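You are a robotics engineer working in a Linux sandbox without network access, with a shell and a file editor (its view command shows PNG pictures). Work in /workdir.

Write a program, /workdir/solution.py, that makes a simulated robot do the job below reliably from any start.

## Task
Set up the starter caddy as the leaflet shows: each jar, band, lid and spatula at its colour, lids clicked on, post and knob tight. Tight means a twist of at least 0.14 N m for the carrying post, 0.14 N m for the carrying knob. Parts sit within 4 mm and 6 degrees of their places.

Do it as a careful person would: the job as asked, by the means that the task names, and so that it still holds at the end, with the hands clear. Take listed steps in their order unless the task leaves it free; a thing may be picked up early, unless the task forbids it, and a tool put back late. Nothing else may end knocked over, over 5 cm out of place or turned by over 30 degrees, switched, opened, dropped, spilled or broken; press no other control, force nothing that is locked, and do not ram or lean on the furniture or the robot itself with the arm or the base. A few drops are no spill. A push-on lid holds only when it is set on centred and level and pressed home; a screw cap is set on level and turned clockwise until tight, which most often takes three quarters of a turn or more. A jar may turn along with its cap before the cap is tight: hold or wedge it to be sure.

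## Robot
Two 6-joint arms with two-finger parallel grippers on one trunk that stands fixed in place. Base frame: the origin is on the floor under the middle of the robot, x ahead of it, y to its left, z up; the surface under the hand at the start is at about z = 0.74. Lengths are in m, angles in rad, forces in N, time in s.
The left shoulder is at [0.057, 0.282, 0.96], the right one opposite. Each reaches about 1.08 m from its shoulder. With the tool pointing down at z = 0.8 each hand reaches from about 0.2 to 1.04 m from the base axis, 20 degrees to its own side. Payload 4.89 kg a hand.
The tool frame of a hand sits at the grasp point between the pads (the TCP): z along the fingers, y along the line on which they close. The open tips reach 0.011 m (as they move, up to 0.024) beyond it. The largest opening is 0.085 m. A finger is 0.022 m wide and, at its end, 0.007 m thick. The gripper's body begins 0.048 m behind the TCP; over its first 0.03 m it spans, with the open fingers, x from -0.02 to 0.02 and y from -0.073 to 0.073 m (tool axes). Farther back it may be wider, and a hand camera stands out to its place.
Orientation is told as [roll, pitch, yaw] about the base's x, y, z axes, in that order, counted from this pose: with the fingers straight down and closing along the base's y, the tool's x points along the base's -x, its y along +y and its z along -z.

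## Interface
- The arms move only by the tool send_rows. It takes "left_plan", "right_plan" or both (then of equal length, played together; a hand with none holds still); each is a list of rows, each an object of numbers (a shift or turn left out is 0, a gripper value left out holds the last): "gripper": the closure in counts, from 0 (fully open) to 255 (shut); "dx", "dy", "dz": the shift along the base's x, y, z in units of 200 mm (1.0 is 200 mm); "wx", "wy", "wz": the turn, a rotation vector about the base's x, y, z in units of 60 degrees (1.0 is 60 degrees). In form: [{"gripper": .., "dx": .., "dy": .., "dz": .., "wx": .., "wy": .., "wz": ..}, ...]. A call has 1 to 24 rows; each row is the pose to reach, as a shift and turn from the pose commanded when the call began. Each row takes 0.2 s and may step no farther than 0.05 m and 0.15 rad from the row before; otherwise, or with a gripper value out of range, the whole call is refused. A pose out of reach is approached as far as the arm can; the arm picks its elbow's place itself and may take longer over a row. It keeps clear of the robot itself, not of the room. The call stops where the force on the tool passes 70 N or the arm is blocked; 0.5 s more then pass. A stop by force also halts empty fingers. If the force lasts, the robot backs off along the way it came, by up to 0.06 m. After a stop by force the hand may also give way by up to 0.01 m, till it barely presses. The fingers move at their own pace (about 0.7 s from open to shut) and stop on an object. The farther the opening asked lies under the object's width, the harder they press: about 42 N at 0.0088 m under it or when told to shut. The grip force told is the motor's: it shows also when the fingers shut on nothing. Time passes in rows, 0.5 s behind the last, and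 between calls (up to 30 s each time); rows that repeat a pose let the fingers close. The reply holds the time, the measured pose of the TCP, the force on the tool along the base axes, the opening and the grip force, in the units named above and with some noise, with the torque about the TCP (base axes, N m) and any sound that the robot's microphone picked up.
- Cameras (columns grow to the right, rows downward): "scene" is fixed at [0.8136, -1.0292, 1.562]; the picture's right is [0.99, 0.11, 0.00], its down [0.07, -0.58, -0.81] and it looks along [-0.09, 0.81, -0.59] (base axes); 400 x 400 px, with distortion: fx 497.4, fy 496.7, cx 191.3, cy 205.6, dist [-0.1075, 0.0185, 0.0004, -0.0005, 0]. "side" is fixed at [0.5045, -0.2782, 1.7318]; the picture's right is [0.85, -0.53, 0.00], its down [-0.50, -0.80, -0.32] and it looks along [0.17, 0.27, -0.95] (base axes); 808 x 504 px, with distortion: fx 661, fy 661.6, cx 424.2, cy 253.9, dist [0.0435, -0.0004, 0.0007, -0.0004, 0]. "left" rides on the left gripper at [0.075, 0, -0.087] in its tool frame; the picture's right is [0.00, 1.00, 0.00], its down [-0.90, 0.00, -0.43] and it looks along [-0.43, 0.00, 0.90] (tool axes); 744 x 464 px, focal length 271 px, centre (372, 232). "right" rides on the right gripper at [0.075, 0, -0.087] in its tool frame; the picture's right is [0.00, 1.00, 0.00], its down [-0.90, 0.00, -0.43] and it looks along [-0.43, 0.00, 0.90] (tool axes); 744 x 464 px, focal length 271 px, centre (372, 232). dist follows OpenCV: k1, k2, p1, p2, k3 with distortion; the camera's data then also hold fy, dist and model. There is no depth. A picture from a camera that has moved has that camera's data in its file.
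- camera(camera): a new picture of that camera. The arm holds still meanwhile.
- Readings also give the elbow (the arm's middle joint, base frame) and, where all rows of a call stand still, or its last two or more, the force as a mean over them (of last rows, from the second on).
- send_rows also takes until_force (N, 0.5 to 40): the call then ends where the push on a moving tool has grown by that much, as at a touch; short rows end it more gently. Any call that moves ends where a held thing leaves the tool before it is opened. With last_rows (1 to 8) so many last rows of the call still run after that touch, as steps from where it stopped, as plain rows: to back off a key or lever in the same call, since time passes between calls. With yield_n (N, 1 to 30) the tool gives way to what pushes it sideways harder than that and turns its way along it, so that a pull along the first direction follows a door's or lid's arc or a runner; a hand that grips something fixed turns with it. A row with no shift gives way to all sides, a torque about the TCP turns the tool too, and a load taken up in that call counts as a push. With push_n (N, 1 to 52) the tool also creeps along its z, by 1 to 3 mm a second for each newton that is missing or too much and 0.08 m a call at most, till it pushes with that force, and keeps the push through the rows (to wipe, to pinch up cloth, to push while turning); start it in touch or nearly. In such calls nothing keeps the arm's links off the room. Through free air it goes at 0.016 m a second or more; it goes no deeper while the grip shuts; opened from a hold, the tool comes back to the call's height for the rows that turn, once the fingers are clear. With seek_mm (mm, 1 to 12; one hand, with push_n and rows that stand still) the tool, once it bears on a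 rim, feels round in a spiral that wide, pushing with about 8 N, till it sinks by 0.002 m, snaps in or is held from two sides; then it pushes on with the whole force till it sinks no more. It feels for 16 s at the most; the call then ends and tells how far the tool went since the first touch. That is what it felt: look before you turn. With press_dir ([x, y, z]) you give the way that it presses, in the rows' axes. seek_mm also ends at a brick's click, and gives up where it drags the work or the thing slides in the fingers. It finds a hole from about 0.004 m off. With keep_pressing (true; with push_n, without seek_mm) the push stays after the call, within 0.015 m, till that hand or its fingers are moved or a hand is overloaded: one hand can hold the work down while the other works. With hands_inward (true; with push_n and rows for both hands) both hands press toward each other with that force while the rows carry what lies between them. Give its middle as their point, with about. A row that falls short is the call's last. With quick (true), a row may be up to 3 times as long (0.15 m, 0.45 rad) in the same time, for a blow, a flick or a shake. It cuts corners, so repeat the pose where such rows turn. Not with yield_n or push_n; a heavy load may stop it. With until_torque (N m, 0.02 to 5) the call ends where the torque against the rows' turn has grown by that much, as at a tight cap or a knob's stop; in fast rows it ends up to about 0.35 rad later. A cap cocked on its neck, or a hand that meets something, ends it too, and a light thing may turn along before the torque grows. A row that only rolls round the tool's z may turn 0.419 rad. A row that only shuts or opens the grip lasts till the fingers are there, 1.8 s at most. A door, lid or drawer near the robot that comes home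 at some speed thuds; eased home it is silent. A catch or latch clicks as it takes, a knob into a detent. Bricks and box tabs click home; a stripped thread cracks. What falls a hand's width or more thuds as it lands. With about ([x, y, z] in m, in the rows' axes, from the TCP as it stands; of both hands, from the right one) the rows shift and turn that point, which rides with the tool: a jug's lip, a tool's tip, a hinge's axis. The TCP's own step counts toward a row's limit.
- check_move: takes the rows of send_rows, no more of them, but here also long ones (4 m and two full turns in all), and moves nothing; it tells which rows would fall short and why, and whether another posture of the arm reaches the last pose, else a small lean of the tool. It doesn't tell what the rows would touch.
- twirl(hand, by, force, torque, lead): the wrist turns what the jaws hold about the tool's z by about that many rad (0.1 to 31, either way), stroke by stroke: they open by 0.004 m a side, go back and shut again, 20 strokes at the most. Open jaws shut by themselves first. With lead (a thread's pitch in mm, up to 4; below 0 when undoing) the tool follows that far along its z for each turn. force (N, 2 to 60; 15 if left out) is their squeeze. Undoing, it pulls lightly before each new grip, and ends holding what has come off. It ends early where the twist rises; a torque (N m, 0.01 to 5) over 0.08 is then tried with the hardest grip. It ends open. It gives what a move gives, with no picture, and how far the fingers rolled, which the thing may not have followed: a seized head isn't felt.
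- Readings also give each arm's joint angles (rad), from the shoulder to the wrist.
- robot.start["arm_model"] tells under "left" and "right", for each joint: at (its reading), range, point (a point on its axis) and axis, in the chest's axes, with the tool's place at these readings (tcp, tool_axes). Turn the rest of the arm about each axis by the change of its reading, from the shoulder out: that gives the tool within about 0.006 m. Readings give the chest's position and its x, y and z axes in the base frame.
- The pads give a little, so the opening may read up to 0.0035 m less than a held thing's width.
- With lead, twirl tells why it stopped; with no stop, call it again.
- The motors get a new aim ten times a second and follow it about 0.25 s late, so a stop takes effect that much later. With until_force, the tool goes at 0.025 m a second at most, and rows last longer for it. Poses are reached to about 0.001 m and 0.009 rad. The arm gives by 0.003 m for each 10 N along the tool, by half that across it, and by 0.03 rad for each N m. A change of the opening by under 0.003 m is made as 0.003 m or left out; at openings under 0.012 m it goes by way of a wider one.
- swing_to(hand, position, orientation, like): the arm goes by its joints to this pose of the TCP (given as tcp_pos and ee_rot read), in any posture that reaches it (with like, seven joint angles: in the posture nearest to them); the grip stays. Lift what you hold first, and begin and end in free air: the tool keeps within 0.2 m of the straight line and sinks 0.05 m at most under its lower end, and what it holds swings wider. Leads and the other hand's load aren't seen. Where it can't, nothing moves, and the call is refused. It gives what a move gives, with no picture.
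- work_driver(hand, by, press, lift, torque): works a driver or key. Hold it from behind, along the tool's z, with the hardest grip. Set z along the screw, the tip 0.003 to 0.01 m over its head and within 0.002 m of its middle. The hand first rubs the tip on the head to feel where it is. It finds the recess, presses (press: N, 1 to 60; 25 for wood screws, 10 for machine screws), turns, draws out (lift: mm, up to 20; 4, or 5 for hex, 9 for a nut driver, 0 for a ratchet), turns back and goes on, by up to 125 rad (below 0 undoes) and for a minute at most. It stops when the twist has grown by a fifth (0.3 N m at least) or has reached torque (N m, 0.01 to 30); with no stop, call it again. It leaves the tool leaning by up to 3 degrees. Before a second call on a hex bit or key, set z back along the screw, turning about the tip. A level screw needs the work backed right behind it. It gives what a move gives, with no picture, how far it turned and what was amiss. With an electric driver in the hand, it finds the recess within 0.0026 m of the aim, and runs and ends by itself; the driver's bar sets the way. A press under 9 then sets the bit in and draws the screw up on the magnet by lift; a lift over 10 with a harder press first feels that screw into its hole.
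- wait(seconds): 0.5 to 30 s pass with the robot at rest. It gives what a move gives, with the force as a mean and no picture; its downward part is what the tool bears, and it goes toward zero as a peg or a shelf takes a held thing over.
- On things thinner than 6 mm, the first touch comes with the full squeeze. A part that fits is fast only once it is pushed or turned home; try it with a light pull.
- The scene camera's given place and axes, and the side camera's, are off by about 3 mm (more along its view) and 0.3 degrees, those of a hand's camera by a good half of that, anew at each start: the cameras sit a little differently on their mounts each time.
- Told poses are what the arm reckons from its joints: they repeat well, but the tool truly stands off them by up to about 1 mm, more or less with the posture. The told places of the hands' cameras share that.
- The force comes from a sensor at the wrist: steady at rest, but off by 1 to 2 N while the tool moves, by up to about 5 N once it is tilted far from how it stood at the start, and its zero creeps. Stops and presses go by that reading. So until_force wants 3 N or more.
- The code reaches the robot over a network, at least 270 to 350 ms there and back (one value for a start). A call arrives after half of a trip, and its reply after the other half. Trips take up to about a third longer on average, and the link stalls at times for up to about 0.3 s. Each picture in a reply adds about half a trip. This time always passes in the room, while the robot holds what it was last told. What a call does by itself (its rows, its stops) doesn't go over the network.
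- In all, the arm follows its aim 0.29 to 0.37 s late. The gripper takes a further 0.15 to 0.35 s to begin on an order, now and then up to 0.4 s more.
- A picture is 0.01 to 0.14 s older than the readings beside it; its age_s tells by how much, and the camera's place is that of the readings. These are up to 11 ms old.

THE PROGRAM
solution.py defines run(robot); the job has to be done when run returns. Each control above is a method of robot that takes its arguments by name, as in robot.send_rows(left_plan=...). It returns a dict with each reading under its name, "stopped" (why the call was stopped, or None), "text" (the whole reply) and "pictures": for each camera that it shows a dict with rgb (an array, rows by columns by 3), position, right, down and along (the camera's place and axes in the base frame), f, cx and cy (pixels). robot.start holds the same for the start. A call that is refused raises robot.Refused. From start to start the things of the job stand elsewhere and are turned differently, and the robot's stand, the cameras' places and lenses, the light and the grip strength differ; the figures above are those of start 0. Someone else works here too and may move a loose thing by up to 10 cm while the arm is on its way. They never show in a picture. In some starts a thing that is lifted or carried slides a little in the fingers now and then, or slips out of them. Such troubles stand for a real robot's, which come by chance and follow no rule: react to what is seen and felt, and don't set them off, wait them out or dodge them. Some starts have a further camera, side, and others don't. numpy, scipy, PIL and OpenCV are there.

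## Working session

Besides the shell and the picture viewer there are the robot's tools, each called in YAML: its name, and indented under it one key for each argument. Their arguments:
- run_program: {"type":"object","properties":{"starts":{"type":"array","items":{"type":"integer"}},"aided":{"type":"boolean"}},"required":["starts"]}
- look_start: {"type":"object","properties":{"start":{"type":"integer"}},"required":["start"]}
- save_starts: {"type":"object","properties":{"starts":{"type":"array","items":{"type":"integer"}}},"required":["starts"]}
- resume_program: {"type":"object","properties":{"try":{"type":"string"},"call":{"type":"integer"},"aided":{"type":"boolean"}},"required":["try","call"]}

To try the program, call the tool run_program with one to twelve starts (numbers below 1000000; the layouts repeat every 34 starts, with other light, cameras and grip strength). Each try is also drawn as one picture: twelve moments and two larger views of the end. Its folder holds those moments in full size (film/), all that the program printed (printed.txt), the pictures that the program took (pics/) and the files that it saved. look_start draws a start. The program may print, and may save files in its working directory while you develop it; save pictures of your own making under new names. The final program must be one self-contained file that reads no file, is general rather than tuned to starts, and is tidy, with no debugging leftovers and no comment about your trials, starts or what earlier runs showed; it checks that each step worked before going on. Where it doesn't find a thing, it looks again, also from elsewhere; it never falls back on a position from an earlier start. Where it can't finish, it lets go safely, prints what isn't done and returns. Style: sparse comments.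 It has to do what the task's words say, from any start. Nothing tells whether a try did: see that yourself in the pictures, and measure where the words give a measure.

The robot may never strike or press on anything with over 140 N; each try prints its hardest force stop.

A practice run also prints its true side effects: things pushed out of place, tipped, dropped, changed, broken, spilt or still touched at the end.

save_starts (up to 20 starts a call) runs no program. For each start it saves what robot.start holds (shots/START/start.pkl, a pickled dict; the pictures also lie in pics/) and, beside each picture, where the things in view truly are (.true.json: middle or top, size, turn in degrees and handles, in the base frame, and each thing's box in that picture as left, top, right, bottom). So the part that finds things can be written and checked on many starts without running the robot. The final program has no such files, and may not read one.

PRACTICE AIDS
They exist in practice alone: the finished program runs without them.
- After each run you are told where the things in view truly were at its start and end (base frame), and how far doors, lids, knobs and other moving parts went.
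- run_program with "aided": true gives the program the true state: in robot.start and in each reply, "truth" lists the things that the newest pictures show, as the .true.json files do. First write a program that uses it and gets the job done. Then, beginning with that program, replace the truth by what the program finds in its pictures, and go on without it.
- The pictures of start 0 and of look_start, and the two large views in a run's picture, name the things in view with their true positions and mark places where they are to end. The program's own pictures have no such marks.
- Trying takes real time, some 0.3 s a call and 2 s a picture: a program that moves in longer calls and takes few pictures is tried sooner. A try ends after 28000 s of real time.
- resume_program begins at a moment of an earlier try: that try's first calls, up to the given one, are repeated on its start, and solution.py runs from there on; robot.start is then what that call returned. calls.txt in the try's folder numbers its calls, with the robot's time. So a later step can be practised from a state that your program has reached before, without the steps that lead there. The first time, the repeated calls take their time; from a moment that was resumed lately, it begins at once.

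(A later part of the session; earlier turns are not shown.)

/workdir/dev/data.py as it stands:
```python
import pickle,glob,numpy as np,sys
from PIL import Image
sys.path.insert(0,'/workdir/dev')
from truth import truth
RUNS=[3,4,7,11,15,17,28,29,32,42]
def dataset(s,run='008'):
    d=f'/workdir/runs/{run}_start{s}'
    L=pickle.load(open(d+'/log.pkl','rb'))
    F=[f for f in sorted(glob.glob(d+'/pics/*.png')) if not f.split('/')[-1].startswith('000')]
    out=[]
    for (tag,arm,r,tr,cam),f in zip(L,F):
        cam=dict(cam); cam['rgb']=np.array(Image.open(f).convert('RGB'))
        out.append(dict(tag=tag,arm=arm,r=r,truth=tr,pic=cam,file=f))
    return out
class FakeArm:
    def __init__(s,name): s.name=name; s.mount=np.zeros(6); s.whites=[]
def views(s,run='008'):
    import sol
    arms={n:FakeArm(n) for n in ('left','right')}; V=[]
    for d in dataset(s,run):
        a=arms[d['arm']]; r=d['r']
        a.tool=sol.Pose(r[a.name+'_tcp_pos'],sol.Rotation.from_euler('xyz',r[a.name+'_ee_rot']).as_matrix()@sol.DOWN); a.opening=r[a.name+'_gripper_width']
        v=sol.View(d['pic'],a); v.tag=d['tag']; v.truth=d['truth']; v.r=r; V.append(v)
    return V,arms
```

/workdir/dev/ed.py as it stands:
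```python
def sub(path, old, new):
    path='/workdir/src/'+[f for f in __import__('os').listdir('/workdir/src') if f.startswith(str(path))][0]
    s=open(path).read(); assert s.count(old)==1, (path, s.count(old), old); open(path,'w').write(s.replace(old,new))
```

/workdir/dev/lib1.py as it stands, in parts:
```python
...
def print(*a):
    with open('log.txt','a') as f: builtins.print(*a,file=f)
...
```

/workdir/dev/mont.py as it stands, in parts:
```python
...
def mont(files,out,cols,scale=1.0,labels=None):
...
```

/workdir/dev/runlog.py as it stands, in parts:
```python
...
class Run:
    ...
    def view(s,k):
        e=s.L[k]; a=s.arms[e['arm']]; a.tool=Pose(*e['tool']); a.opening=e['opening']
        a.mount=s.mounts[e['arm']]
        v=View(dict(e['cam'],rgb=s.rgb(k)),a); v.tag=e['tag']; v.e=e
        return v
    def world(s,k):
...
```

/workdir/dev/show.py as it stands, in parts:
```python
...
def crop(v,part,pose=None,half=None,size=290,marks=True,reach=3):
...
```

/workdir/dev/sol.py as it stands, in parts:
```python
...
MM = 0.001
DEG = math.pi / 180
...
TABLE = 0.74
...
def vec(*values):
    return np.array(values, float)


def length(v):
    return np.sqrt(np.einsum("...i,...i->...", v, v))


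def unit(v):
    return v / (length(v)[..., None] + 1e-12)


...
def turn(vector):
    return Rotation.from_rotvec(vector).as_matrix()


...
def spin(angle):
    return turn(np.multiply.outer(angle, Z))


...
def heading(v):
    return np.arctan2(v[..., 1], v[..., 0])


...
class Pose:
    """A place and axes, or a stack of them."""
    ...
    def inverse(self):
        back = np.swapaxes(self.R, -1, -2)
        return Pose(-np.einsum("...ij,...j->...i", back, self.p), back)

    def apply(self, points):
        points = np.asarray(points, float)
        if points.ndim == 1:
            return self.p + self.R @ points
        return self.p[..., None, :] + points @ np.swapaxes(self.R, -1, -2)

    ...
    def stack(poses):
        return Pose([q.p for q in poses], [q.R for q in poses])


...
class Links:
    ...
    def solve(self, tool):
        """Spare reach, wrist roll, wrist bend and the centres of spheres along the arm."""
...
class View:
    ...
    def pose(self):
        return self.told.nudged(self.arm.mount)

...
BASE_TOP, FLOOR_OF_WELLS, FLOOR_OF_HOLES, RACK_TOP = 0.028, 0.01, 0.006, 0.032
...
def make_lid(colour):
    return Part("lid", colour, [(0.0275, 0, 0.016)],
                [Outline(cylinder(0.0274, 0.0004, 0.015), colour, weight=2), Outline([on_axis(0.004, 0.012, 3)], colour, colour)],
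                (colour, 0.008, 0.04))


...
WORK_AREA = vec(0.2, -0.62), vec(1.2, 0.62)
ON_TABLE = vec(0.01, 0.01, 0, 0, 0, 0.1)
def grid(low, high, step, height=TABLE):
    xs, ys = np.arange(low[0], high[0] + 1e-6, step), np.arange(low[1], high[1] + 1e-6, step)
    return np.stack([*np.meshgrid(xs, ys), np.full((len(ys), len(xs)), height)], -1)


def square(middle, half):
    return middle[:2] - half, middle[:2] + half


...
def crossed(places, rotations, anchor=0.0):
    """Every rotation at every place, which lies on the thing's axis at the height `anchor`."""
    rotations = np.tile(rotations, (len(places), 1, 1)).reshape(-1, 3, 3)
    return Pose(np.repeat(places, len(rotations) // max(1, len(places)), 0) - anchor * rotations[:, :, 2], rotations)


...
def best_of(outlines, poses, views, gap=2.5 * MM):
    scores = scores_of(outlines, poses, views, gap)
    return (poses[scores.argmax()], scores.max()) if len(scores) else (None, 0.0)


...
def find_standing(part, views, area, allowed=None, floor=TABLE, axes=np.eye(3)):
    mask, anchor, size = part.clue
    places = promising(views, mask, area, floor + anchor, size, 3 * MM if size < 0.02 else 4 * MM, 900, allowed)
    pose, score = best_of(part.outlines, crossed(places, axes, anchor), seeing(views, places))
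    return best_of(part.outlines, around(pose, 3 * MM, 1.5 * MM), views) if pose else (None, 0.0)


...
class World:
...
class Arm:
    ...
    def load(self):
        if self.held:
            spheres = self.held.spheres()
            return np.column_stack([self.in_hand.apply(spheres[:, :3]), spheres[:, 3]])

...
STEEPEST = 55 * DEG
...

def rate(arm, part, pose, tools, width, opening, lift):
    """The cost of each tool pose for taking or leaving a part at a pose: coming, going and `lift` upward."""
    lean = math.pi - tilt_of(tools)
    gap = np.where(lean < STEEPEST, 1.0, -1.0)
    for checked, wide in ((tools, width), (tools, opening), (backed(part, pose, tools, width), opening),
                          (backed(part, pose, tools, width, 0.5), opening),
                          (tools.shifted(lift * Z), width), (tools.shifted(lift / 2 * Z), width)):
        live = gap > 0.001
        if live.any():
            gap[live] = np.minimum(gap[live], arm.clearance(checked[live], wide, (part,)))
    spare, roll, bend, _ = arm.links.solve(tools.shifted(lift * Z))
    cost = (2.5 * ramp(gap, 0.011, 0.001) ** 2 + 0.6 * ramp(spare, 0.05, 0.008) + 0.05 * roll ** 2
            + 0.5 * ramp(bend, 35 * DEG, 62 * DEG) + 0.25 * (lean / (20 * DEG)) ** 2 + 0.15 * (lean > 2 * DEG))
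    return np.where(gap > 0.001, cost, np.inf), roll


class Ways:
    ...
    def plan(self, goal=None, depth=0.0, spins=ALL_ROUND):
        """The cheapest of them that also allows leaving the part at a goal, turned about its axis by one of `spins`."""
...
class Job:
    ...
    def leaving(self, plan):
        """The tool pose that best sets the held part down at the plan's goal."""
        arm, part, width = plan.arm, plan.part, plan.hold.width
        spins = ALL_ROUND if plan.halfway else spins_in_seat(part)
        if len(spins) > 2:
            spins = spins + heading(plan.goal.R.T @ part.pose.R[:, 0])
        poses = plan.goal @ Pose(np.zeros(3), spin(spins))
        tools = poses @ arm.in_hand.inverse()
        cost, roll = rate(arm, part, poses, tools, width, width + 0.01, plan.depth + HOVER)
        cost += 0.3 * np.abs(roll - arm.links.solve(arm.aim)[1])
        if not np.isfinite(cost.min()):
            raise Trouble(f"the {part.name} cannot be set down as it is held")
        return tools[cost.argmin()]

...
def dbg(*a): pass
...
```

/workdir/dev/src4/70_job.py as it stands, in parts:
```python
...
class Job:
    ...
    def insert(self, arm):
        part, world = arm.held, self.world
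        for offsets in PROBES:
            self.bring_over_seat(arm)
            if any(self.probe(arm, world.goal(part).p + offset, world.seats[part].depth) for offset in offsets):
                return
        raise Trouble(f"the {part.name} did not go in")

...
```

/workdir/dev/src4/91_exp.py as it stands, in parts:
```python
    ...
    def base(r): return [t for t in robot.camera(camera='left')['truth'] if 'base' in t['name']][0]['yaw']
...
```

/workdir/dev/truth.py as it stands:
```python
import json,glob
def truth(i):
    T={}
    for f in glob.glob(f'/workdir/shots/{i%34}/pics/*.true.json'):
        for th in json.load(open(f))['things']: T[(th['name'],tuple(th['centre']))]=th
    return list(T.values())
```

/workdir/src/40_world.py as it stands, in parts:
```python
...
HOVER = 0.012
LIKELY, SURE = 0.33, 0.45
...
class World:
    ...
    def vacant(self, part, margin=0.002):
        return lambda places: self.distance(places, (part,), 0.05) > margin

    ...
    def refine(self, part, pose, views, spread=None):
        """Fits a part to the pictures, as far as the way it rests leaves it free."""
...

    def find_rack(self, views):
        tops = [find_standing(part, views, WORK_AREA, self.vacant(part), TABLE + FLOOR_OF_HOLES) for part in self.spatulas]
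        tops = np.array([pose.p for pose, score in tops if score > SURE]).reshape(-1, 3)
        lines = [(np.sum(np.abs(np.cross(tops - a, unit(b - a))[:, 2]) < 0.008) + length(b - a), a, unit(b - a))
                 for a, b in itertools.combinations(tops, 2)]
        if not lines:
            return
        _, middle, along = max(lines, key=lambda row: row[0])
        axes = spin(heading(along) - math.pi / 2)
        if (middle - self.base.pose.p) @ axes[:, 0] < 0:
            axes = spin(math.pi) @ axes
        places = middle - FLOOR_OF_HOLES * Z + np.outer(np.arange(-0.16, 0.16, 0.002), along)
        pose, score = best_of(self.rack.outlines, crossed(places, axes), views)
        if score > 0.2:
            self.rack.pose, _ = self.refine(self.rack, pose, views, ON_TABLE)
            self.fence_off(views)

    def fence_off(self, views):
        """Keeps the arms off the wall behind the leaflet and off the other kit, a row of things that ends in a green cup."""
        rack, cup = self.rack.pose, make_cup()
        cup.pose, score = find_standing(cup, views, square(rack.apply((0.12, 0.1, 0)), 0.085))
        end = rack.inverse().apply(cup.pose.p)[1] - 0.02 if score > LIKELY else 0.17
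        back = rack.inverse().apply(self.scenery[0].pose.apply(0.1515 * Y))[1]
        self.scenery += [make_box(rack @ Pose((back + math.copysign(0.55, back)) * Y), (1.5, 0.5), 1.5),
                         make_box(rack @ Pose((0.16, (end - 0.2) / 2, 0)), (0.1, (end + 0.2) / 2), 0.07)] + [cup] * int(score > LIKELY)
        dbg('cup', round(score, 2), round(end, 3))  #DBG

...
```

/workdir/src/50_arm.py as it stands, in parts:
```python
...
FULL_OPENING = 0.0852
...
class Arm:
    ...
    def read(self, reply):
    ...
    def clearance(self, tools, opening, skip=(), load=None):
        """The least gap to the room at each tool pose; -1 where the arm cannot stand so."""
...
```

```bash
cd /workdir; for s in 52 76; do echo == $s; grep -v "cand\|^found\|  base" runs/019_start$s/log.txt | awk '/^thermometer t/{f=1} f' | cut -c1-170 | awk 'NR<14 || /TROUBLE|thermometer|gripped/' | head -32; done; for s in 39 72 67; do echo == $s; grep -v "cand\|^found\|  base" runs/019_start$s/log.txt | awk '/^thermometer t/{f=1} f' | cut -c1-150 | grep -v "confirm [^t]" | head -34; done
```

```text
== 52
thermometer t 1443 right lean 109 w 5.0 23.0 cost 9.9 HALFWAY
  sight 116 0.6 0.69 [0.5, -0.1, -0.8] tilt [526.5, -831.4]
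  gripped 4.8 30.0 [-0.3, -0.0, -0.2]
  hold 118 0.59 [2.4, -1.0, 4.5] 0.3 TRUE-est [-1.4, 1.3, 5.0] tilt 81
  hold 119 0.72 [3.4, 0.2, 7.6] 0.7 TRUE-est [-1.3, -0.5, 14.1] tilt 82
  hold 120 0.81 [0.0, 0.0, 0.0] 0.1 TRUE-est [-0.8, -0.9, 13.4] tilt 82
  probe [0.0, 0.0] [-0.2, -0.3] 4 False height -14.2 of 0.0 [0.1, 0.1] [0.7, 1.1, 2.1]
  hold 121 0.79 [0.0, -0.0, 0.0] 0.1 TRUE-est [-0.9, -0.5, 13.4] tilt 82
  probe [0.0, 0.0] [0.3, -0.2] 4 False height -13.0 of 0.0 [0.8, -0.2] [0.6, 0.4, 2.6]
  hold 122 0.8 [0.0, -0.0, 0.0] 0.0 TRUE-est [-1.5, -0.8, 13.7] tilt 82
  probe [1.3, 0.5] [-0.1, 0.2] 4 False height -13.5 of 0.0 [0.2, 0.4] [0.5, -0.1, 3.7]
  hold 123 0.75 [0.0, 0.3, 0.0] 0.1 TRUE-est [-1.4, -0.7, 13.8] tilt 82
  probe [-1.3, -0.5] [0.3, -0.2] 4 False height -13.5 of 0.0 [0.3, -0.1] [0.8, 0.7, 1.8]
TROUBLE the thermometer did not go in
TROUBLE in put back the thermometer did not go in
  locate thermometer [1002.6, -150.5, 755.0] [172, 173, 174] 0.72 [962.6, -98.5, 741.7]
thermometer t 2247 right lean 101 w 5.0 23.0 cost 9.5 HALFWAY
  gripped 4.8 31.2 [0.1, -0.3, -0.2]
  locate thermometer [320.0, 55.0, 755.0] [181, 182, 183] 0.71 [266.3, 35.9, 741.3]
thermometer t 2328 right lean 45 w 36.0 54.0 cost 2.4 
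  gripped 35.3 33.4 [-0.1, -0.5, 0.8]
  confirm thermometer 190 0.84 0.8 [-0.0, 0.1, 0.2] [44.9, -73.2] mid [3.5, -1.2]  TRUE-est [0.6, 0.8, -0.0] tilt 5
  confirm thermometer 191 0.88 0.73 [-0.1, -0.1, 0.4] [46.6, -71.0] mid [3.6, -1.3]  TRUE-est [0.3, 0.6, -0.2] tilt 5
== 76
thermometer t 1816 right lean 101 w 5.0 23.0 cost 11.7 HALFWAY
  sight 156 0.71 0.71 [0.3, 0.2, 0.2] tilt [712.7, -684.9]
  gripped 0.0 26.7 [0.2, -0.3, 0.1]
TROUBLE the thermometer was not between the fingers
  locate thermometer [1028.2, -38.6, 755.0] [158, 159, 160] 0.75 [995.1, 5.0, 741.4]
  close [158, 159, 160, 161, 162] 0.74 [995.5, 5.2, 741.4] 81 TRUE-est [-1.0, -2.0, -0.0] tilt 81
thermometer t 1863 right lean 105 w 5.0 15.0 cost 15.1 HALFWAY
  sight 163 0.64 0.61 [-0.4, -0.9, 1.0] tilt [728.2, -670.3]
  gripped 0.0 26.5 [-0.3, -0.6, 0.7]
TROUBLE the thermometer was not between the fingers
  locate thermometer [1035.1, -32.5, 755.0] [165, 166, 167] 0.75 [1001.7, 11.0, 742.0]
  close [165, 166, 167, 168, 169] 0.77 [1000.9, 10.6, 742.4] 82 TRUE-est [-0.3, -1.1, -0.4] tilt 81
thermometer t 1914 right lean 98 w 5.0 15.0 cost 17.5 HALFWAY
  gripped 0.0 26.7 [0.0, -0.5, 0.0]
TROUBLE the thermometer was not between the fingers
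  locate thermometer [1039.3, -25.8, 755.0] [172, 173, 174] 0.76 [1005.0, 13.7, 742.2]
TROUBLE no hand can take the thermometer
TROUBLE no hand can take the thermometer
TROUBLE no hand can take the thermometer
TROUBLE no hand can take the thermometer
TROUBLE no hand can take the thermometer
TROUBLE no hand can take the thermometer
== 39
thermometer t 1502 right lean 52 w 5.0 23.0 cost 6.6 
  sight 127 0.72 0.59 [1.0, -1.5, -0.2] tilt [-986.9, -46.7]
  gripped 4.9 30.1 [-0.0, -0.1, 0.3]
  hold 129 0.83 [-0.6, 0.8, 0.0] 0.6 TRUE-est [-2.1, -2.4, 2.3] tilt 84
  hold 130 0.88 [-0.0, 0.1, 0.0] 0.2 TRUE-est [-1.8, -1.9, 1.8] tilt 3
  swing 2.5 TRUE-est [-0.5, -0.2, 1.8] tilt 3
TROUBLE the thermometer cannot be set down as it is held
  hold 131 0.8 [-0.0, -0.4, 0.0] 0.4 TRUE-est [-2.5, -1.7, 0.3] tilt 82
  probe [0.0, 0.0] [0.2, -0.6] 4 True height 0.1 of 0.0 [0.1, -0.4] [2.3, 0.8, 1.3]
  locate thermometer [1037.6, -8.9, 755.0] [132, 133, 134] 0.78 [1091.0, -8.6, 743.4]
  close [132, 133, 134, 135, 136] 0.8 [1091.0, -9.0, 742.9] 82 TRUE-est [-0.6, -2.4, -1.0] tilt 81
thermometer t 1602 right lean 52 w 5.0 23.0 cost 6.5 
  sight 137 0.8 0.78 [-0.0, -1.5, 0.1] tilt [-986.9, -14.0]
  gripped 4.9 29.8 [-0.0, -0.3, 0.3]
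  hold 139 0.78 [-0.5, 0.1, 0.0] 0.2 TRUE-est [-2.6, -1.1, -1.0] tilt 82
  hold 140 0.92 [0.0, 0.6, -0.0] 0.1 TRUE-est [-0.5, -0.0, 0.7] tilt 2
  swing 0.7 TRUE-est [-0.1, 0.4, 0.7] tilt 2
  probe [0.0, 0.0] [-0.3, -0.1] 4 True height -0.5 of 22.0 [-0.3, -0.2] [3.7, 2.7, 2.3]
  prop [0.2, 0.1, 0.1] [-8.1, 0.4, 104.7] [3.6, 2.2, 0.4]
  confirm thermometer 141 0.78 0.77 [0.1, -0.0, 0.7] [-59.2, 64.5] mid [-3.8, 0.2]  TRUE-est [-0.5, -0.3, -0.5] tilt 6
  confirm thermometer 142 0.91 0.72 [-0.1, 0.3, 0.2] [-40.3, 83.5] mid [-4.2, 1.8]  TRUE-est [-0.7, -1.8, -0.0] tilt 6
TROUBLE the thermometer stands askew
thermometer t 1698 right lean 0 w 36.0 54.0 cost 0.3 
  sight 146 0.84 0.75 [-0.6, -2.4, -0.0] tilt [-29.0, 101.9]
  gripped 35.7 26.7 [0.4, 0.1, -0.3]
  hold 148 0.72 [0.3, 1.3, -0.1] 0.4 TRUE-est [-0.5, -0.6, -0.1] tilt 6
  hold 149 0.83 [0.1, 0.2, -0.1] 0.0 TRUE-est [-0.0, -0.8, -0.1] tilt 1
  swing -0.3 TRUE-est [-0.3, -0.9, -0.1] tilt 1
  probe [0.0, 0.0] [-0.2, 0.1] 4 True height 0.0 of 22.0 [0.3, -0.2] [1.2, 0.9, -0.5]
  prop [-0.9, 0.6, 0.6] [7.4, 0.1, 105.3] [0.2, 3.0, -0.1]
  confirm thermometer 150 0.79 0.69 [0.1, -0.2, -0.5] [67.8, -66.2] mid [4.5, 0.0]  TRUE-est [-1.8, -1.3, 0.7] tilt 6
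  confirm thermometer 151 0.91 0.69 [-0.3, 0.1, -0.3] [71.0, -65.6] mid [4.1, 0.0]  TRUE-est [-1.5, -1.6, 0.6] tilt 6
TROUBLE the thermometer stands askew
thermometer t 1773 right lean 0 w 36.0 54.0 cost 0.3 
== 72
thermometer t 1381 right lean 41 w 36.0 46.0 cost 5.3 
  sight 118 0.77 0.76 [0.3, -3.2, 0.0] tilt [240.7, -958.1]
TROUBLE no clear way for the right arm
thermometer t 1395 right lean 52 w 5.0 23.0 cost 6.9 
  sight 120 0.62 0.69 [0.0, -0.2, -1.1] tilt [242.8, -953.7]
  gripped 4.8 28.8 [-0.4, -0.3, -0.0]
  hold 122 0.51 [-0.0, 0.7, -0.0] 0.4 TRUE-est [-2.2, 1.7, 0.3] tilt 81
  hold 123 0.88 [-0.0, -1.7, 0.0] 1.2 TRUE-est [-0.4, 0.8, -0.5] tilt 1
  swing 2.8 TRUE-est [1.3, 2.6, -0.6] tilt 1
TROUBLE the thermometer cannot be set down as it is held
  hold 124 0.57 [0.0, -0.1, -0.0] 0.2 TRUE-est [-0.9, 1.7, -2.2] tilt 78
  probe [0.0, 0.0] [-0.4, 0.1] 4 True height 1.7 of 0.0 [-0.2, 0.2] [-2.0, 0.3, 0.7]
  locate thermometer [800.9, 73.6, 755.0] [125, 126, 127] 0.71 [789.5, 127.4, 741.8]
  close [125, 126, 127, 128, 129] 0.72 [788.8, 127.5, 742.4] 81 TRUE-est [-0.0, 0.5, -0.8] tilt 81
thermometer t 1513 right lean 52 w 5.0 23.0 cost 6.8 
  sight 130 0.67 0.75 [0.4, -1.1, -1.8] tilt [224.6, -958.5]
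  gripped 4.8 29.1 [0.1, -0.1, 0.4]
  hold 132 0.96 [0.3, -0.9, -0.0] 0.6 TRUE-est [-1.0, 1.7, 0.6] tilt 81
  hold 133 0.86 [-0.0, -0.1, 0.0] 0.1 TRUE-est [-0.5, 0.5, -1.6] tilt 1
  swing 2.5 TRUE-est [1.2, 1.9, -1.6] tilt 1
  hold 134 0.89 [1.6, 0.1, 1.4] 0.2 TRUE-est [1.3, 2.5, 1.3] tilt 1
  swing -0.3 TRUE-est [1.1, 2.3, 1.3] tilt 1
  probe [0.0, 0.0] [0.2, -0.1] 4 True height -0.8 of 22.0 [-0.6, -0.4] [-1.0, -0.7, -0.2]
  prop [-0.5, -0.5, -0.9] [7.5, -0.4, 103.8] [-1.7, 0.7, -0.9]
  confirm thermometer 135 0.81 0.87 [-0.1, 0.1, 0.2] [64.3, -66.2] mid [4.0, -0.0]  TRUE-est [0.1, 0.7, 0.0] tilt 6
  confirm thermometer 136 0.85 0.67 [-0.2, -0.8, 0.0] [74.0, -52.6] mid [4.4, 0.1]  TRUE-est [-0.8, 0.9, 0.2] tilt 6
TROUBLE the thermometer stands askew
thermometer t 1628 right lean 0 w 36.0 54.0 cost 0.3 
  sight 140 0.77 0.63 [1.8, 1.5, -0.1] tilt [57.7, -63.5]
  gripped 35.7 26.4 [-0.7, 0.6, 0.7]
  hold 142 0.85 [-0.7, -0.9, 0.0] 0.2 TRUE-est [-2.4, 0.5, 0.5] tilt 6
  hold 143 0.88 [-0.0, -0.2, -0.0] 0.1 TRUE-est [-2.3, 0.1, 0.6] tilt 1
  swing 1.9 TRUE-est [-0.8, 0.8, 0.6] tilt 1
  probe [0.0, 0.0] [-0.2, -0.6] 4 True height 0.2 of 22.0 [0.6, -0.1] [-0.8, -0.7, 0.3]
== 67
thermometer t 1385 right lean 71 w 36.0 54.0 cost 6.7 HALFWAY
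  sight 122 0.66 0.56 [0.5, 1.9, -0.3] tilt [-805.0, 561.9]
  gripped 36.1 26.3 [-0.4, 0.6, 0.2]
  hold 124 0.58 [-0.5, 0.1, 0.1] 0.1 TRUE-est [-0.5, -2.1, 0.9] tilt 81
  hold 125 0.61 [-0.1, 1.0, -0.0] 1.0 TRUE-est [-0.0, -1.1, 1.3] tilt 83
  probe [0.0, 0.0] [0.2, 0.1] 4 True height 0.6 of 0.0 [0.3, 0.2] [1.6, 0.9, -0.2]
  locate thermometer [350.0, 55.0, 755.0] [126, 127, 128] 0.76 [373.0, 3.9, 742.2]
  close [126, 127, 128, 129, 130] 0.74 [373.6, 4.6, 740.7] 80 TRUE-est [-1.6, -1.0, 0.1] tilt 81
thermometer t 1465 right lean 38 w 36.0 54.0 cost 2.4 
  sight 131 0.86 0.7 [0.6, 0.1, 1.2] tilt [-368.1, 916.9]
TROUBLE no clear way for the right arm
thermometer t 1480 right lean 52 w 36.0 54.0 cost 5.2 
  sight 133 0.79 0.72 [-0.5, 0.0, 0.3] tilt [-364.7, 917.1]
  gripped 36.1 24.9 [0.1, 0.3, 0.3]
  hold 135 0.69 [-0.3, 1.4, 0.0] 1.1 TRUE-est [-1.2, -1.1, -0.4] tilt 81
  hold 136 0.78 [1.5, 1.0, -1.1] 0.9 TRUE-est [1.3, 0.4, 0.0] tilt 1
  swing -0.1 TRUE-est [1.3, 0.4, 0.0] tilt 1
  probe [0.0, 0.0] [-0.3, 0.1] 4 True height 22.8 of 22.0 [-0.2, 0.1] [3.0, 2.4, 0.7]
  hold 137 0.84 [-0.0, 0.1, -0.1] 0.1 TRUE-est [0.8, 1.2, 0.0] tilt 1
  swing -0.1 TRUE-est [0.8, 1.1, 0.0] tilt 1
  probe [0.0, 0.0] [0.3, -0.3] 4 True height 22.9 of 22.0 [0.3, 0.3] [1.9, 2.0, 1.0]
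  hold 138 0.82 [-0.0, -0.1, -0.0] 0.1 TRUE-est [0.9, 1.2, 0.0] tilt 1
  swing 0.1 TRUE-est [1.0, 1.2, 0.0] tilt 1
  probe [0.9, 1.0] [0.3, 0.1] 4 True height 23.0 of 22.0 [0.3, 0.1] [2.8, 2.6, 0.8]
  hold 139 0.83 [0.0, -0.0, -0.0] 0.0 TRUE-est [0.8, 0.4, -0.2] tilt 0
  swing 0.1 TRUE-est [0.8, 0.4, -0.2] tilt 0
  probe [-0.9, -1.0] [-0.2, 0.2] 4 True height 0.9 of 22.0 [-0.1, -0.2] [2.5, 2.3, 0.9]
  prop [-0.8, -0.3, 1.0] [7.3, -0.1, 105.7] [1.8, 3.4, 1.0]
  confirm thermometer 140 0.9 0.71 [0.3, 0.4, 0.5] [85.1, -56.3] mid [4.4, 2.2]  TRUE-est [-0.4, -0.2, -0.2] tilt 6
  confirm thermometer 141 0.73 0.44 [0.7, 0.7, -0.2] [63.7, -66.1] mid [4.1, 1.4]  TRUE-est [0.4, -0.0, 0.5] tilt 6
TROUBLE the thermometer stands askew
thermometer t 1576 right lean 0 w 36.0 54.0 cost 0.3 
  sight 145 0.76 0.57 [5.0, 0.9, 0.0] tilt [55.0, -59.3]
thermometer t 1586 right lean 0 w 36.0 54.0 cost 0.3 
```

```bash
cd /workdir && rm -f /tmp/a.png; python - <<'E'
import sys;sys.path.insert(0,'dev')
from runlog import *
np.set_printoptions(precision=3,suppress=True)
r=Run('019_start76'); ims=[]
for k in (156,157,159,161,163,170):
    v=r.view(k); W=r.world(k+1); ims.append(Image.fromarray(v.rgb).crop((122,0,622,380)))
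    print(k,r.L[k]['tag'],v.tool.p,v.tool.R[:,2],v.tool.R[:,1],W.thermometer.pose and W.thermometer.pose.p,[(t['centre'],t['yaw'],t['foot_top_z']) for t in r.L[k]['truth'] if 'therm' in t['name']])
r=Run('019_start52')
for k in (116,118,119):
    v=r.view(k); ims.append(Image.fromarray(v.rgb).crop((122,0,622,380)))
mont(ims,'/tmp/a.png',3)
E
```

```text
156 sight thermometer [ 1.003 -0.065  0.812] [ 0.57   0.136 -0.81 ] [0.542 0.679 0.495] [ 0.989 -0.001  0.742] [([1.028, -0.04, 0.75], 47.0, [0.724, 0.777])]
157 sight2 thermometer [ 1.026 -0.038  0.832] [ 0.57   0.136 -0.81 ] [0.542 0.678 0.495] None [([1.028, -0.04, 0.75], 47.0, [0.724, 0.777])]
159 look [ 0.895 -0.087  0.896] [ 0.665  0.24  -0.707] [-0.34  0.94 -0.  ] None [([1.034, -0.034, 0.75], 43.0, [0.717, 0.784])]
161 look [ 0.978 -0.053  0.854] [ 0.476  0.171 -0.863] [-0.34   0.94  -0.001] None [([1.034, -0.034, 0.75], 43.0, [0.717, 0.784])]
163 sight thermometer [ 0.999 -0.048  0.811] [ 0.615  0.085 -0.784] [0.536 0.684 0.495] [0.995 0.005 0.741] [([1.034, -0.034, 0.75], 43.0, [0.717, 0.784])]
170 sight thermometer [ 1.016 -0.063  0.804] [ 0.608  0.309 -0.732] [0.445 0.63  0.636] [1.001 0.011 0.742] [([1.041, -0.027, 0.75], 35.0, [0.717, 0.784])]
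```

View /tmp/a.png

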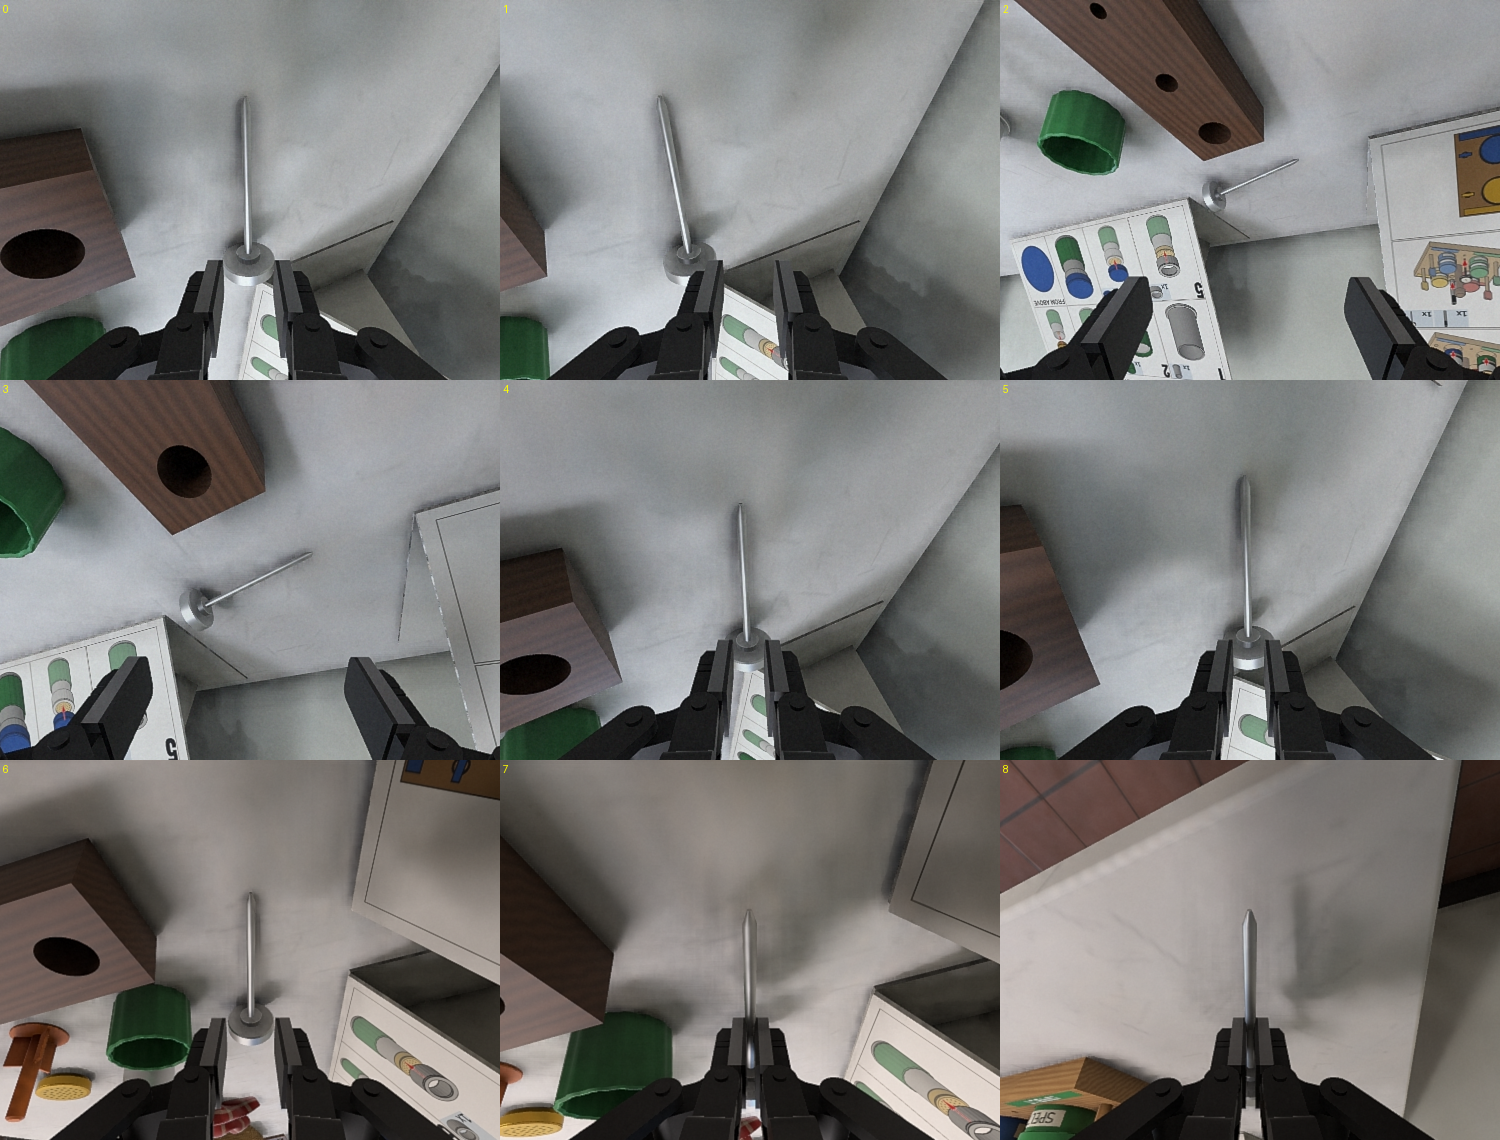

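```bash
cd /workdir && cat dev/ed.py; python - <<'E'
import json,glob
for s in range(34):
    for f in sorted(glob.glob(f'/workdir/shots/{s}/pics/*.true.json')):
        T=[t for t in json.load(open(f))['things'] if 'therm' in t['name']]
        if T: print(s,T[0]['centre'],T[0]['tilt'],end=' | '); break
E
grep -n "from_camera" src/[1-7]*.py dev/*.py | cut -c1-140
```

```text
def sub(path, old, new):
    path='/workdir/src/'+[f for f in __import__('os').listdir('/workdir/src') if f.startswith(str(path))][0]
    s=open(path).read(); assert s.count(old)==1, (path, s.count(old), old); open(path,'w').write(s.replace(old,new))
0 [0.753, -0.312, 0.75] 81 | 1 [0.764, -0.209, 0.75] 81 | 2 [0.872, -0.189, 0.801] 3 | 3 [1.035, -0.125, 0.75] 81 | 4 [0.8, 0.075, 0.75] 81 | 5 [1.037, -0.007, 0.75] 81 | 6 [0.825, -0.247, 0.801] 3 | 7 [0.695, -0.197, 0.75] 81 | 8 [1.028, -0.04, 0.75] 81 | 9 [0.913, -0.109, 0.801] 3 | 10 [0.899, -0.098, 0.801] 3 | 11 [0.938, -0.029, 0.75] 81 | 12 [0.814, -0.264, 0.801] 3 | 13 [0.931, -0.097, 0.801] 3 | 14 [0.616, -0.016, 0.75] 81 | 15 [1.038, -0.035, 0.75] 81 | 16 [0.808, -0.265, 0.75] 81 | 17 [0.837, 0.199, 0.75] 81 | 18 [1.005, -0.154, 0.75] 81 | 19 [0.993, -0.089, 0.75] 81 | 20 [0.89, -0.106, 0.801] 3 | 21 [0.907, -0.13, 0.801] 3 | 22 [0.543, -0.147, 0.75] 81 | 23 [0.874, -0.19, 0.801] 3 | 24 [0.56, -0.012, 0.75] 81 | 25 [0.996, -0.043, 0.75] 81 | 26 [0.724, -0.272, 0.75] 81 | 27 [1.014, 0.088, 0.75] 81 | 28 [0.827, 0.064, 0.755] 87 | 29 [0.818, -0.334, 0.801] 3 | 30 [0.851, -0.187, 0.801] 3 | 31 [0.707, -0.307, 0.75] 81 | 32 [0.721, -0.193, 0.75] 81 | 33 [0.998, -0.004, 0.75] 81 | src/50_arm.py:35:        self.aim, self.from_camera = self.tool, camera_pose(robot.start["pictures"][name]).inverse() @ self.tool
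src/50_arm.py:65:        self.tool = camera_pose(picture) @ self.from_camera
src/60_grasp.py:157:    eyes = (tools @ arms[0].from_camera.inverse()).p
dev/sol.py:1237:        self.aim, self.from_camera = self.tool, camera_pose(robot.start["pictures"][name]).inverse() @ self.tool
dev/sol.py:1267:        self.tool = camera_pose(picture) @ self.from_camera
dev/sol.py:1564:    eyes = (tools @ arms[0].from_camera.inverse()).p
```

```bash
cd /workdir && python - <<'E'
import sys;sys.path.insert(0,'dev')
from ed import sub
# camera mount and bias of the readings
sub(20,'''def camera_pose(picture):''','''CAMERA = Pose((0.075, 0, -0.0871), turn(-25.5 * DEG * Y) @ spin(math.pi / 2))


def camera_pose(picture):''')
sub(50,'''        self.held_width, self.failures = FULL_OPENING, []
        self.read(robot.start)
        self.aim, self.from_camera = self.tool, camera_pose(robot.start["pictures"][name]).inverse() @ self.tool
''','''        self.held_width, self.failures = FULL_OPENING, []
        # The read position is off by a steady amount from the one that goes with the pictures.
        self.bias = (camera_pose(robot.start["pictures"][name]) @ CAMERA.inverse()).p - robot.start[f"{name}_tcp_pos"]
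        self.read(robot.start)
        self.aim = self.tool
''')
sub(50,'''Pose(reply[f"{self.name}_tcp_pos"],''','''Pose(reply[f"{self.name}_tcp_pos"] + self.bias,''')
sub(50,'''        self.tool = camera_pose(picture) @ self.from_camera
''','''        read, self.tool = self.tool, camera_pose(picture) @ CAMERA.inverse()
        self.bias += 0.4 * np.clip(self.tool.p - read.p, -MM, MM)
''')
sub(60,"tools @ arms[0].from_camera.inverse()","tools @ CAMERA")
# reach and gap apart
sub(50,'''    def clearance(self, tools, opening, skip=(), load=None):
        """The least gap to the room at each tool pose; -1 where the arm cannot stand so."""
        spare, roll, bend, links = self.links.solve(tools)
        gap = np.full(len(spare), -1.0)
        able = (spare > 0.008) & (spare < 0.55) & (np.abs(roll) < 2.85) & (bend < 62 * DEG)
        able &= (tools.p[:, 0] > 0.25) & (self.links.side * tools.p[:, 1] > 0.08 - 0.7 * tools.p[:, 0])
''','''    def clearance(self, tools, opening, skip=(), load=None, slack=0.0):
        """The least gap to the room at each tool pose; -1 where the arm cannot stand so, given `slack` on its limits."""
        spare, roll, bend, links = self.links.solve(tools)
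        gap = np.full(len(spare), -1.0)
        able = (spare > 0.008 - slack) & (spare < 0.55 + slack) & (np.abs(roll) < 2.85 + 20 * slack) & (bend < 1.08 + 15 * slack)
        able &= (tools.p[:, 0] > 0.25 - slack) & (self.links.side * tools.p[:, 1] > 0.08 - slack - 0.7 * tools.p[:, 0])
''')
sub(50,'''self.clearance(Pose.stack([start, goal]), opening, skip, load) - 0.003, 0.006)''','''self.clearance(Pose.stack([start, goal]), opening, skip, load, 1) - 0.003, 0.006)''')
sub(50,'''            lack = np.clip(needed, -0.02, margin) - self.clearance(poses, opening, skip, load)''','''            lack = np.minimum(needed, margin) - self.clearance(poses, opening, skip, load, 0.005)''')
E
grep -n "ends" src/50_arm.py
```

```text
162:        ends = np.minimum(self.clearance(Pose.stack([start, goal]), opening, skip, load, 1) - 0.003, 0.006)
167:            needed = np.minimum(*(gap + 0.25 * length((poses.p - end.p)[:, :2]) for gap, end in zip(ends, (start, goal))))
```

```bash
cd /workdir && python - <<'E'
import sys;sys.path.insert(0,'dev')
from ed import sub
sub(50,'''        ends = np.minimum(self.clearance(Pose.stack([start, goal]), opening, skip, load, 1) - 0.003, 0.006)''',
'''        ends = np.clip(self.clearance(Pose.stack([start, goal]), opening, skip, load, 1) - 0.003, (-0.05, -0.006), 0.006)''')
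sub(60,'''def rate(arm, part, pose, tools, width, opening, lift):''','''def rate(arm, part, pose, tools, width, opening, lift, slack=0.0):''')
sub(60,'''np.where(lean < STEEPEST, 1.0, -1.0)''','''np.where(lean < STEEPEST + 30 * slack, 1.0, -1.0)''')
sub(60,'''arm.clearance(checked[live], wide, (part,)))''','''arm.clearance(checked[live], wide, (part,), slack=slack))''')
sub(60,'''    return np.where(gap > 0.001, cost, np.inf), roll''','''    return np.where(gap > 0.001, cost, np.inf), roll''')
sub(70,'''width + 0.01, plan.depth + HOVER)''','''width + 0.01, plan.depth + HOVER, 0.004)''')
s=open('src/40_world.py').read()
a=s.index('    def find_rack'); b=s.index('    def fence_off')
s=s[:a]+'''    def find_rack(self, views):
        """Finds the rack under the row of spatulas; its x axis points away from the base."""
        turns = spin(np.arange(0, 180, 45) * DEG)
        feet = [find_standing(part, views, WORK_AREA, self.vacant(part), TABLE + FLOOR_OF_HOLES, turns) for part in self.spatulas]
        feet = np.array([pose.p - FLOOR_OF_HOLES * Z for pose, score in feet if score > LIKELY]).reshape(-1, 3)
        row = max((feet[length(np.cross(feet - a, unit(b - a))) < 0.01] for a, b in itertools.combinations(feet, 2)), key=len, default=())
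        if len(row) < 3:
            return
        middle = row.mean(0)
        axes = spin(heading(np.linalg.svd(row - middle)[2][0]) - math.pi / 2)
        if (middle - self.base.pose.p) @ axes[:, 0] < 0:
            axes = spin(math.pi) @ axes
        along = (row - middle) @ axes[:, 1]
        places = Pose(middle, axes).apply(grid((-0.004, along.max() - 0.14), (0.004, along.min() + 0.14), 2 * MM, 0).reshape(-1, 3))
        pose, score = best_of(self.rack.outlines, crossed(places, spin(vec(-1.5, 0, 1.5) * DEG) @ axes), views)
        dbg('rack', len(row), round(score, 2))  #DBG
        if score > 0.2:
            self.rack.pose, _ = self.refine(self.rack, pose, views, ON_TABLE)
            self.fence_off(views)

'''+s[b:]
open('src/40_world.py','w').write(s)
E
python build.py; cat dev/data.py dev/thtest.py | head -70; sed -n 1,30p build.py; ls runs/*/log.pkl | cut -d/ -f2 | tr '\n' ' '
```

```text
import pickle,glob,numpy as np,sys
from PIL import Image
sys.path.insert(0,'/workdir/dev')
from truth import truth
RUNS=[3,4,7,11,15,17,28,29,32,42]
def dataset(s,run='008'):
    d=f'/workdir/runs/{run}_start{s}'
    L=pickle.load(open(d+'/log.pkl','rb'))
    F=[f for f in sorted(glob.glob(d+'/pics/*.png')) if not f.split('/')[-1].startswith('000')]
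    out=[]
    for (tag,arm,r,tr,cam),f in zip(L,F):
        cam=dict(cam); cam['rgb']=np.array(Image.open(f).convert('RGB'))
        out.append(dict(tag=tag,arm=arm,r=r,truth=tr,pic=cam,file=f))
    return out
class FakeArm:
    def __init__(s,name): s.name=name; s.mount=np.zeros(6); s.whites=[]
def views(s,run='008'):
    import sol
    arms={n:FakeArm(n) for n in ('left','right')}; V=[]
    for d in dataset(s,run):
        a=arms[d['arm']]; r=d['r']
        a.tool=sol.Pose(r[a.name+'_tcp_pos'],sol.Rotation.from_euler('xyz',r[a.name+'_ee_rot']).as_matrix()@sol.DOWN); a.opening=r[a.name+'_gripper_width']
        v=sol.View(d['pic'],a); v.tag=d['tag']; v.truth=d['truth']; v.r=r; V.append(v)
    return V,arms
import sys,time;sys.path.insert(0,'/workdir/dev')
from runlog import *
from truth import truth
def true_thermo(s):
    t=[t for t in truth(s) if 'thermo' in t['name']]
    if not t: return None
    t=t[0]; R=spin((t['yaw']-90)*DEG)@turn(t['tilt']*DEG*Y)
    return Pose(np.array(t['centre'])-0.055*R[:,2],R)
def load(name):
    s=int(name.split('start')[1])
    if name.startswith('008'):
        import wd; V,W=wd.world(s); V=[v for v in V if v.tag in('survey','calib')] or V
    else:
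        r=Run(name); V=[r.view(k) for k in range(14)]; W=r.world(14)
    W.thermometer.pose=None
    return s,V,W
if __name__=='__main__':
  for name in sys.argv[1:]:
    s,V,W=load(name); T=true_thermo(s); th=W.thermometer; t=time.time()
    V0=V; V=[v.without(W.things()) for v in V]
    F=find_stems(th,V,WORK_AREA,lambda p:W.distance(p,(th,),0.05))
    rp,rs=W.in_rack(th,V0)
    err=lambda p:int(1e3*max(length(p.p-T.p),length(p.apply(.105*Z)-T.apply(.105*Z))))
    print(name,len(V),'tilt',round(math.degrees(math.acos(T.R[2,2]))),'rack',(round(rs,2),err(rp)),'lying',[(round(float(sc),2),err(p)) for p,sc in F[:6]],round(time.time()-t,1),flush=True)
import glob,sys
parts=sorted(glob.glob('/workdir/src/[1-8]*.py'))
text=''.join(open(p).read() for p in parts)
clean=''.join(l for l in text.splitlines(True) if '#DBG' not in l)
open('/workdir/dev/sol.py','w').write(text+'\ndef dbg(*a): pass\ndef note(*a): pass\ndef dump(*a): pass\ndef off(*a): pass\ndef mm(v): return np.round(np.asarray(v)*1e3,1).tolist()\n')
if sys.argv[1:]==['final']: open('/workdir/solution.py','w').write(clean)
elif len(sys.argv)>1: open('/workdir/solution.py','w').write(text+''.join(open(f'/workdir/src/{n}').read() for n in sys.argv[1:]))
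007_start0 008_start11 008_start15 008_start17 008_start28 008_start29 008_start3 008_start32 008_start4 008_start42 008_start7 009_start29 010_start1 010_start2 010_start29 010_start5 012_start12 012_start2 012_start6 013_start35 013_start37 013_start38 013_start43 013_start48 013_start54 013_start56 013_start58 013_start61 013_start65 013_start66 013_start68 014_start35 015_start35 015_start37 016_start35 017_start35 018_start35 019_start39 019_start50 019_start52 019_start59 019_start60 019_start67 019_start71 019_start72 019_start76 019_start79 019_start96 
```

```bash
cd /workdir && cat > dev/racktest.py <<'E'
import sys,time;sys.path.insert(0,'/workdir/dev')
import sol
from thtest import *
np.set_printoptions(precision=0,suppress=True,linewidth=200)
sol.dbg=lambda *a: print(*a,end=' | ') if a[0] in('rack','cup') else None
for name in sys.argv[1:]:
    s,V,W0=load(name); t=time.time()
    W=World(); W.base.pose=W0.base.pose; W.scenery=[q for q in W0.scenery if q.kind=='leaflet']
    print(name,end=' '); W.find_rack(V)
    if not W.rack.pose: print('NO RACK'); continue
    inv=W.rack.pose.inverse()
    T=np.array([t['centre'] for t in truth(s) if 'spatula' in t['name']])
    lid=make_lid('blue'); p,sc=find_standing(lid,V,square(W.rack.pose.apply((0.16,-0.12,0)),0.2),lambda a:inv.apply(a)[:,0]>0.04)
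    own=np.array([t['centre'] for t in truth(s) if any(w in t['name'] for w in('starter','band','lid'))])
    print('d',(W.rack.pose.p-W0.rack.pose.p)[:2]*1e3,'sp x',inv.apply(T)[:,0]*1e3,'lid',inv.apply(p.p)[:2]*1e3,round(sc,2),'cup',[inv.apply(q.pose.p)[:2]*1e3 for q in W.scenery if q.kind=='cup'],'own maxx',round(inv.apply(own)[:,0].max()*1e3),round(time.time()-t),flush=True)
E
(python dev/racktest.py 019_start{39,50,52,59,60,67,71,72,76,79,96} 015_start35 015_start37 > /tmp/r1.txt 2>&1 & python dev/racktest.py 013_start{38,43,48,54,56,58,61,65,66,68} 008_start{15,17,29,7} > /tmp/r2.txt 2>&1; wait); cat /tmp/r1.txt /tmp/r2.txt
```

```text
019_start39 rack 4 0.59 | cup 0.52 0.134 | d [-0. -0.] sp x [0. 1. 1. 1.] lid [ 112. -110.] 0.59 cup [array([ 90., 154.])] own maxx -90 4
019_start50 rack 4 0.62 | cup 0.72 0.01 | d [-0.  0.] sp x [0. 1. 1. 1.] lid [ 129. -231.] 0.96 cup [array([97., 30.])] own maxx -92 4
019_start52 rack 4 0.64 | cup 0.53 0.099 | d [0. 0.] sp x [1. 0. 0. 0.] lid [  95. -145.] 0.65 cup [array([ 87., 119.])] own maxx -78 4
019_start59 rack 4 0.53 | cup 0.5 0.086 | d [-0. -0.] sp x [-0.  0.  0.  0.] lid [ 113. -154.] 0.8 cup [array([ 76., 106.])] own maxx -92 4
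019_start60 rack 4 0.4 | cup 0.43 0.076 | d [ 0. -0.] sp x [-0. -1.  1.  0.] lid [  90. -167.] 0.64 cup [array([75., 96.])] own maxx -79 4
019_start67 rack 4 0.63 | cup 0.65 0.071 | d [-0. -0.] sp x [-1.  0. -1. -1.] lid [ 104. -172.] 0.71 cup [array([90., 91.])] own maxx -89 4
019_start71 rack 4 0.67 | cup 0.59 0.068 | d [-0. -0.] sp x [-0.  1. -1. -1.] lid [ 104. -173.] 0.75 cup [array([91., 88.])] own maxx -92 4
019_start72 rack 4 0.51 | cup 0.42 0.033 | d [-0. -0.] sp x [-1. -2. -1. -2.] lid [ 106. -208.] 0.88 cup [array([79., 53.])] own maxx -96 4
019_start76 rack 4 0.69 | cup 0.75 0.075 | d [-0. -0.] sp x [2. 1. 2. 1.] lid [ 104. -168.] 0.63 cup [array([102.,  95.])] own maxx -98 4
019_start79 rack 4 0.51 | cup 0.56 0.146 | d [194.   8.] sp x [ 0.  0. -0.  1.] lid [ 91. -96.] 0.58 cup [array([ 85., 166.])] own maxx -85 4
019_start96 rack 4 0.6 | cup 0.72 0.108 | d [-0. -0.] sp x [ 1.  1. -0.  0.] lid [ 121. -134.] 0.68 cup [array([110., 128.])] own maxx -97 4
015_start35 rack 4 0.59 | cup 0.65 0.071 | d [ 0. -0.] sp x [0. 1. 0. 0.] lid [ 105. -173.] 0.77 cup [array([90., 91.])] own maxx -82 4
015_start37 rack 4 0.62 | cup 0.59 0.066 | d [-0.  0.] sp x [ 0.  0. -0. -0.] lid [ 105. -176.] 0.68 cup [array([91., 86.])] own maxx -91 4
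013_start38 rack 4 0.61 | cup 0.46 0.034 | d [-0. -0.] sp x [-1. -1. -1. -2.] lid [ 107. -209.] 0.92 cup [array([80., 54.])] own maxx -96 4
013_start43 rack 4 0.59 | cup 0.64 0.025 | d [0. 0.] sp x [-0. -0.  0.  0.] lid [ 134. -218.] 0.85 cup [array([116.,  45.])] own maxx -74 4
013_start48 rack 4 0.53 | cup 0.6 0.062 | d [ 0. -0.] sp x [-1. -0. -1. -1.] lid [ 103. -180.] 0.85 cup [array([85., 82.])] own maxx -82 4
013_start54 rack 4 0.51 | cup 0.49 0.092 | d [-0. -0.] sp x [1. 1. 2. 1.] lid [ 109. -149.] 0.64 cup [array([ 81., 112.])] own maxx -95 4
013_start56 rack 4 0.59 | cup 0.52 0.081 | d [-0.  0.] sp x [-0. -1.  0. -1.] lid [ 109. -162.] 0.63 cup [array([ 79., 101.])] own maxx -79 4
013_start58 rack 4 0.54 | cup 0.61 0.077 | d [-0. -0.] sp x [-0. -1. -0. -1.] lid [ 109. -167.] 0.75 cup [array([105.,  97.])] own maxx -97 4
013_start61 rack 4 0.49 | cup 0.62 0.083 | d [-0. -0.] sp x [0. 1. 1. 1.] lid [ 107. -160.] 0.65 cup [array([ 82., 103.])] own maxx -86 4
013_start65 rack 4 0.62 | cup 0.52 0.057 | d [-0. -0.] sp x [-0. -1.  0. -0.] lid [  89. -184.] 0.82 cup [array([85., 77.])] own maxx -86 4
013_start66 rack 4 0.53 | cup 0.59 0.055 | d [-0.  0.] sp x [-1. -0. -1. -0.] lid [  88. -190.] 0.89 cup [array([83., 75.])] own maxx -131 4
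013_start68 rack 4 0.55 | cup 0.56 0.072 | d [-2. -2.] sp x [-0. -0. -1. -1.] lid [ 107. -170.] 0.66 cup [array([91., 92.])] own maxx -90 4
008_start15 rack 4 0.68 | cup 0.66 0.083 | d [ 0. -1.] sp x [-1. -1. -0. -0.] lid [  86. -163.] 0.65 cup [array([ 92., 103.])] own maxx -96 4
008_start17 rack 4 0.62 | cup 0.56 0.032 | d [ 0. -0.] sp x [1. 1. 1. 1.] lid [ 111. -211.] 0.94 cup [array([89., 52.])] own maxx -60 4
008_start29 rack 4 0.61 | cup 0.65 0.076 | d [-0. -1.] sp x [-0. -0. -1. -0.] lid [ 125. -167.] 0.76 cup [array([104.,  96.])] own maxx -99 4
008_start7 rack 4 0.6 | cup 0.65 0.031 | d [ 0. -0.] sp x [-0. -0.  0.  0.] lid [ 111. -212.] 0.81 cup [array([108.,  51.])] own maxx -101 4
```

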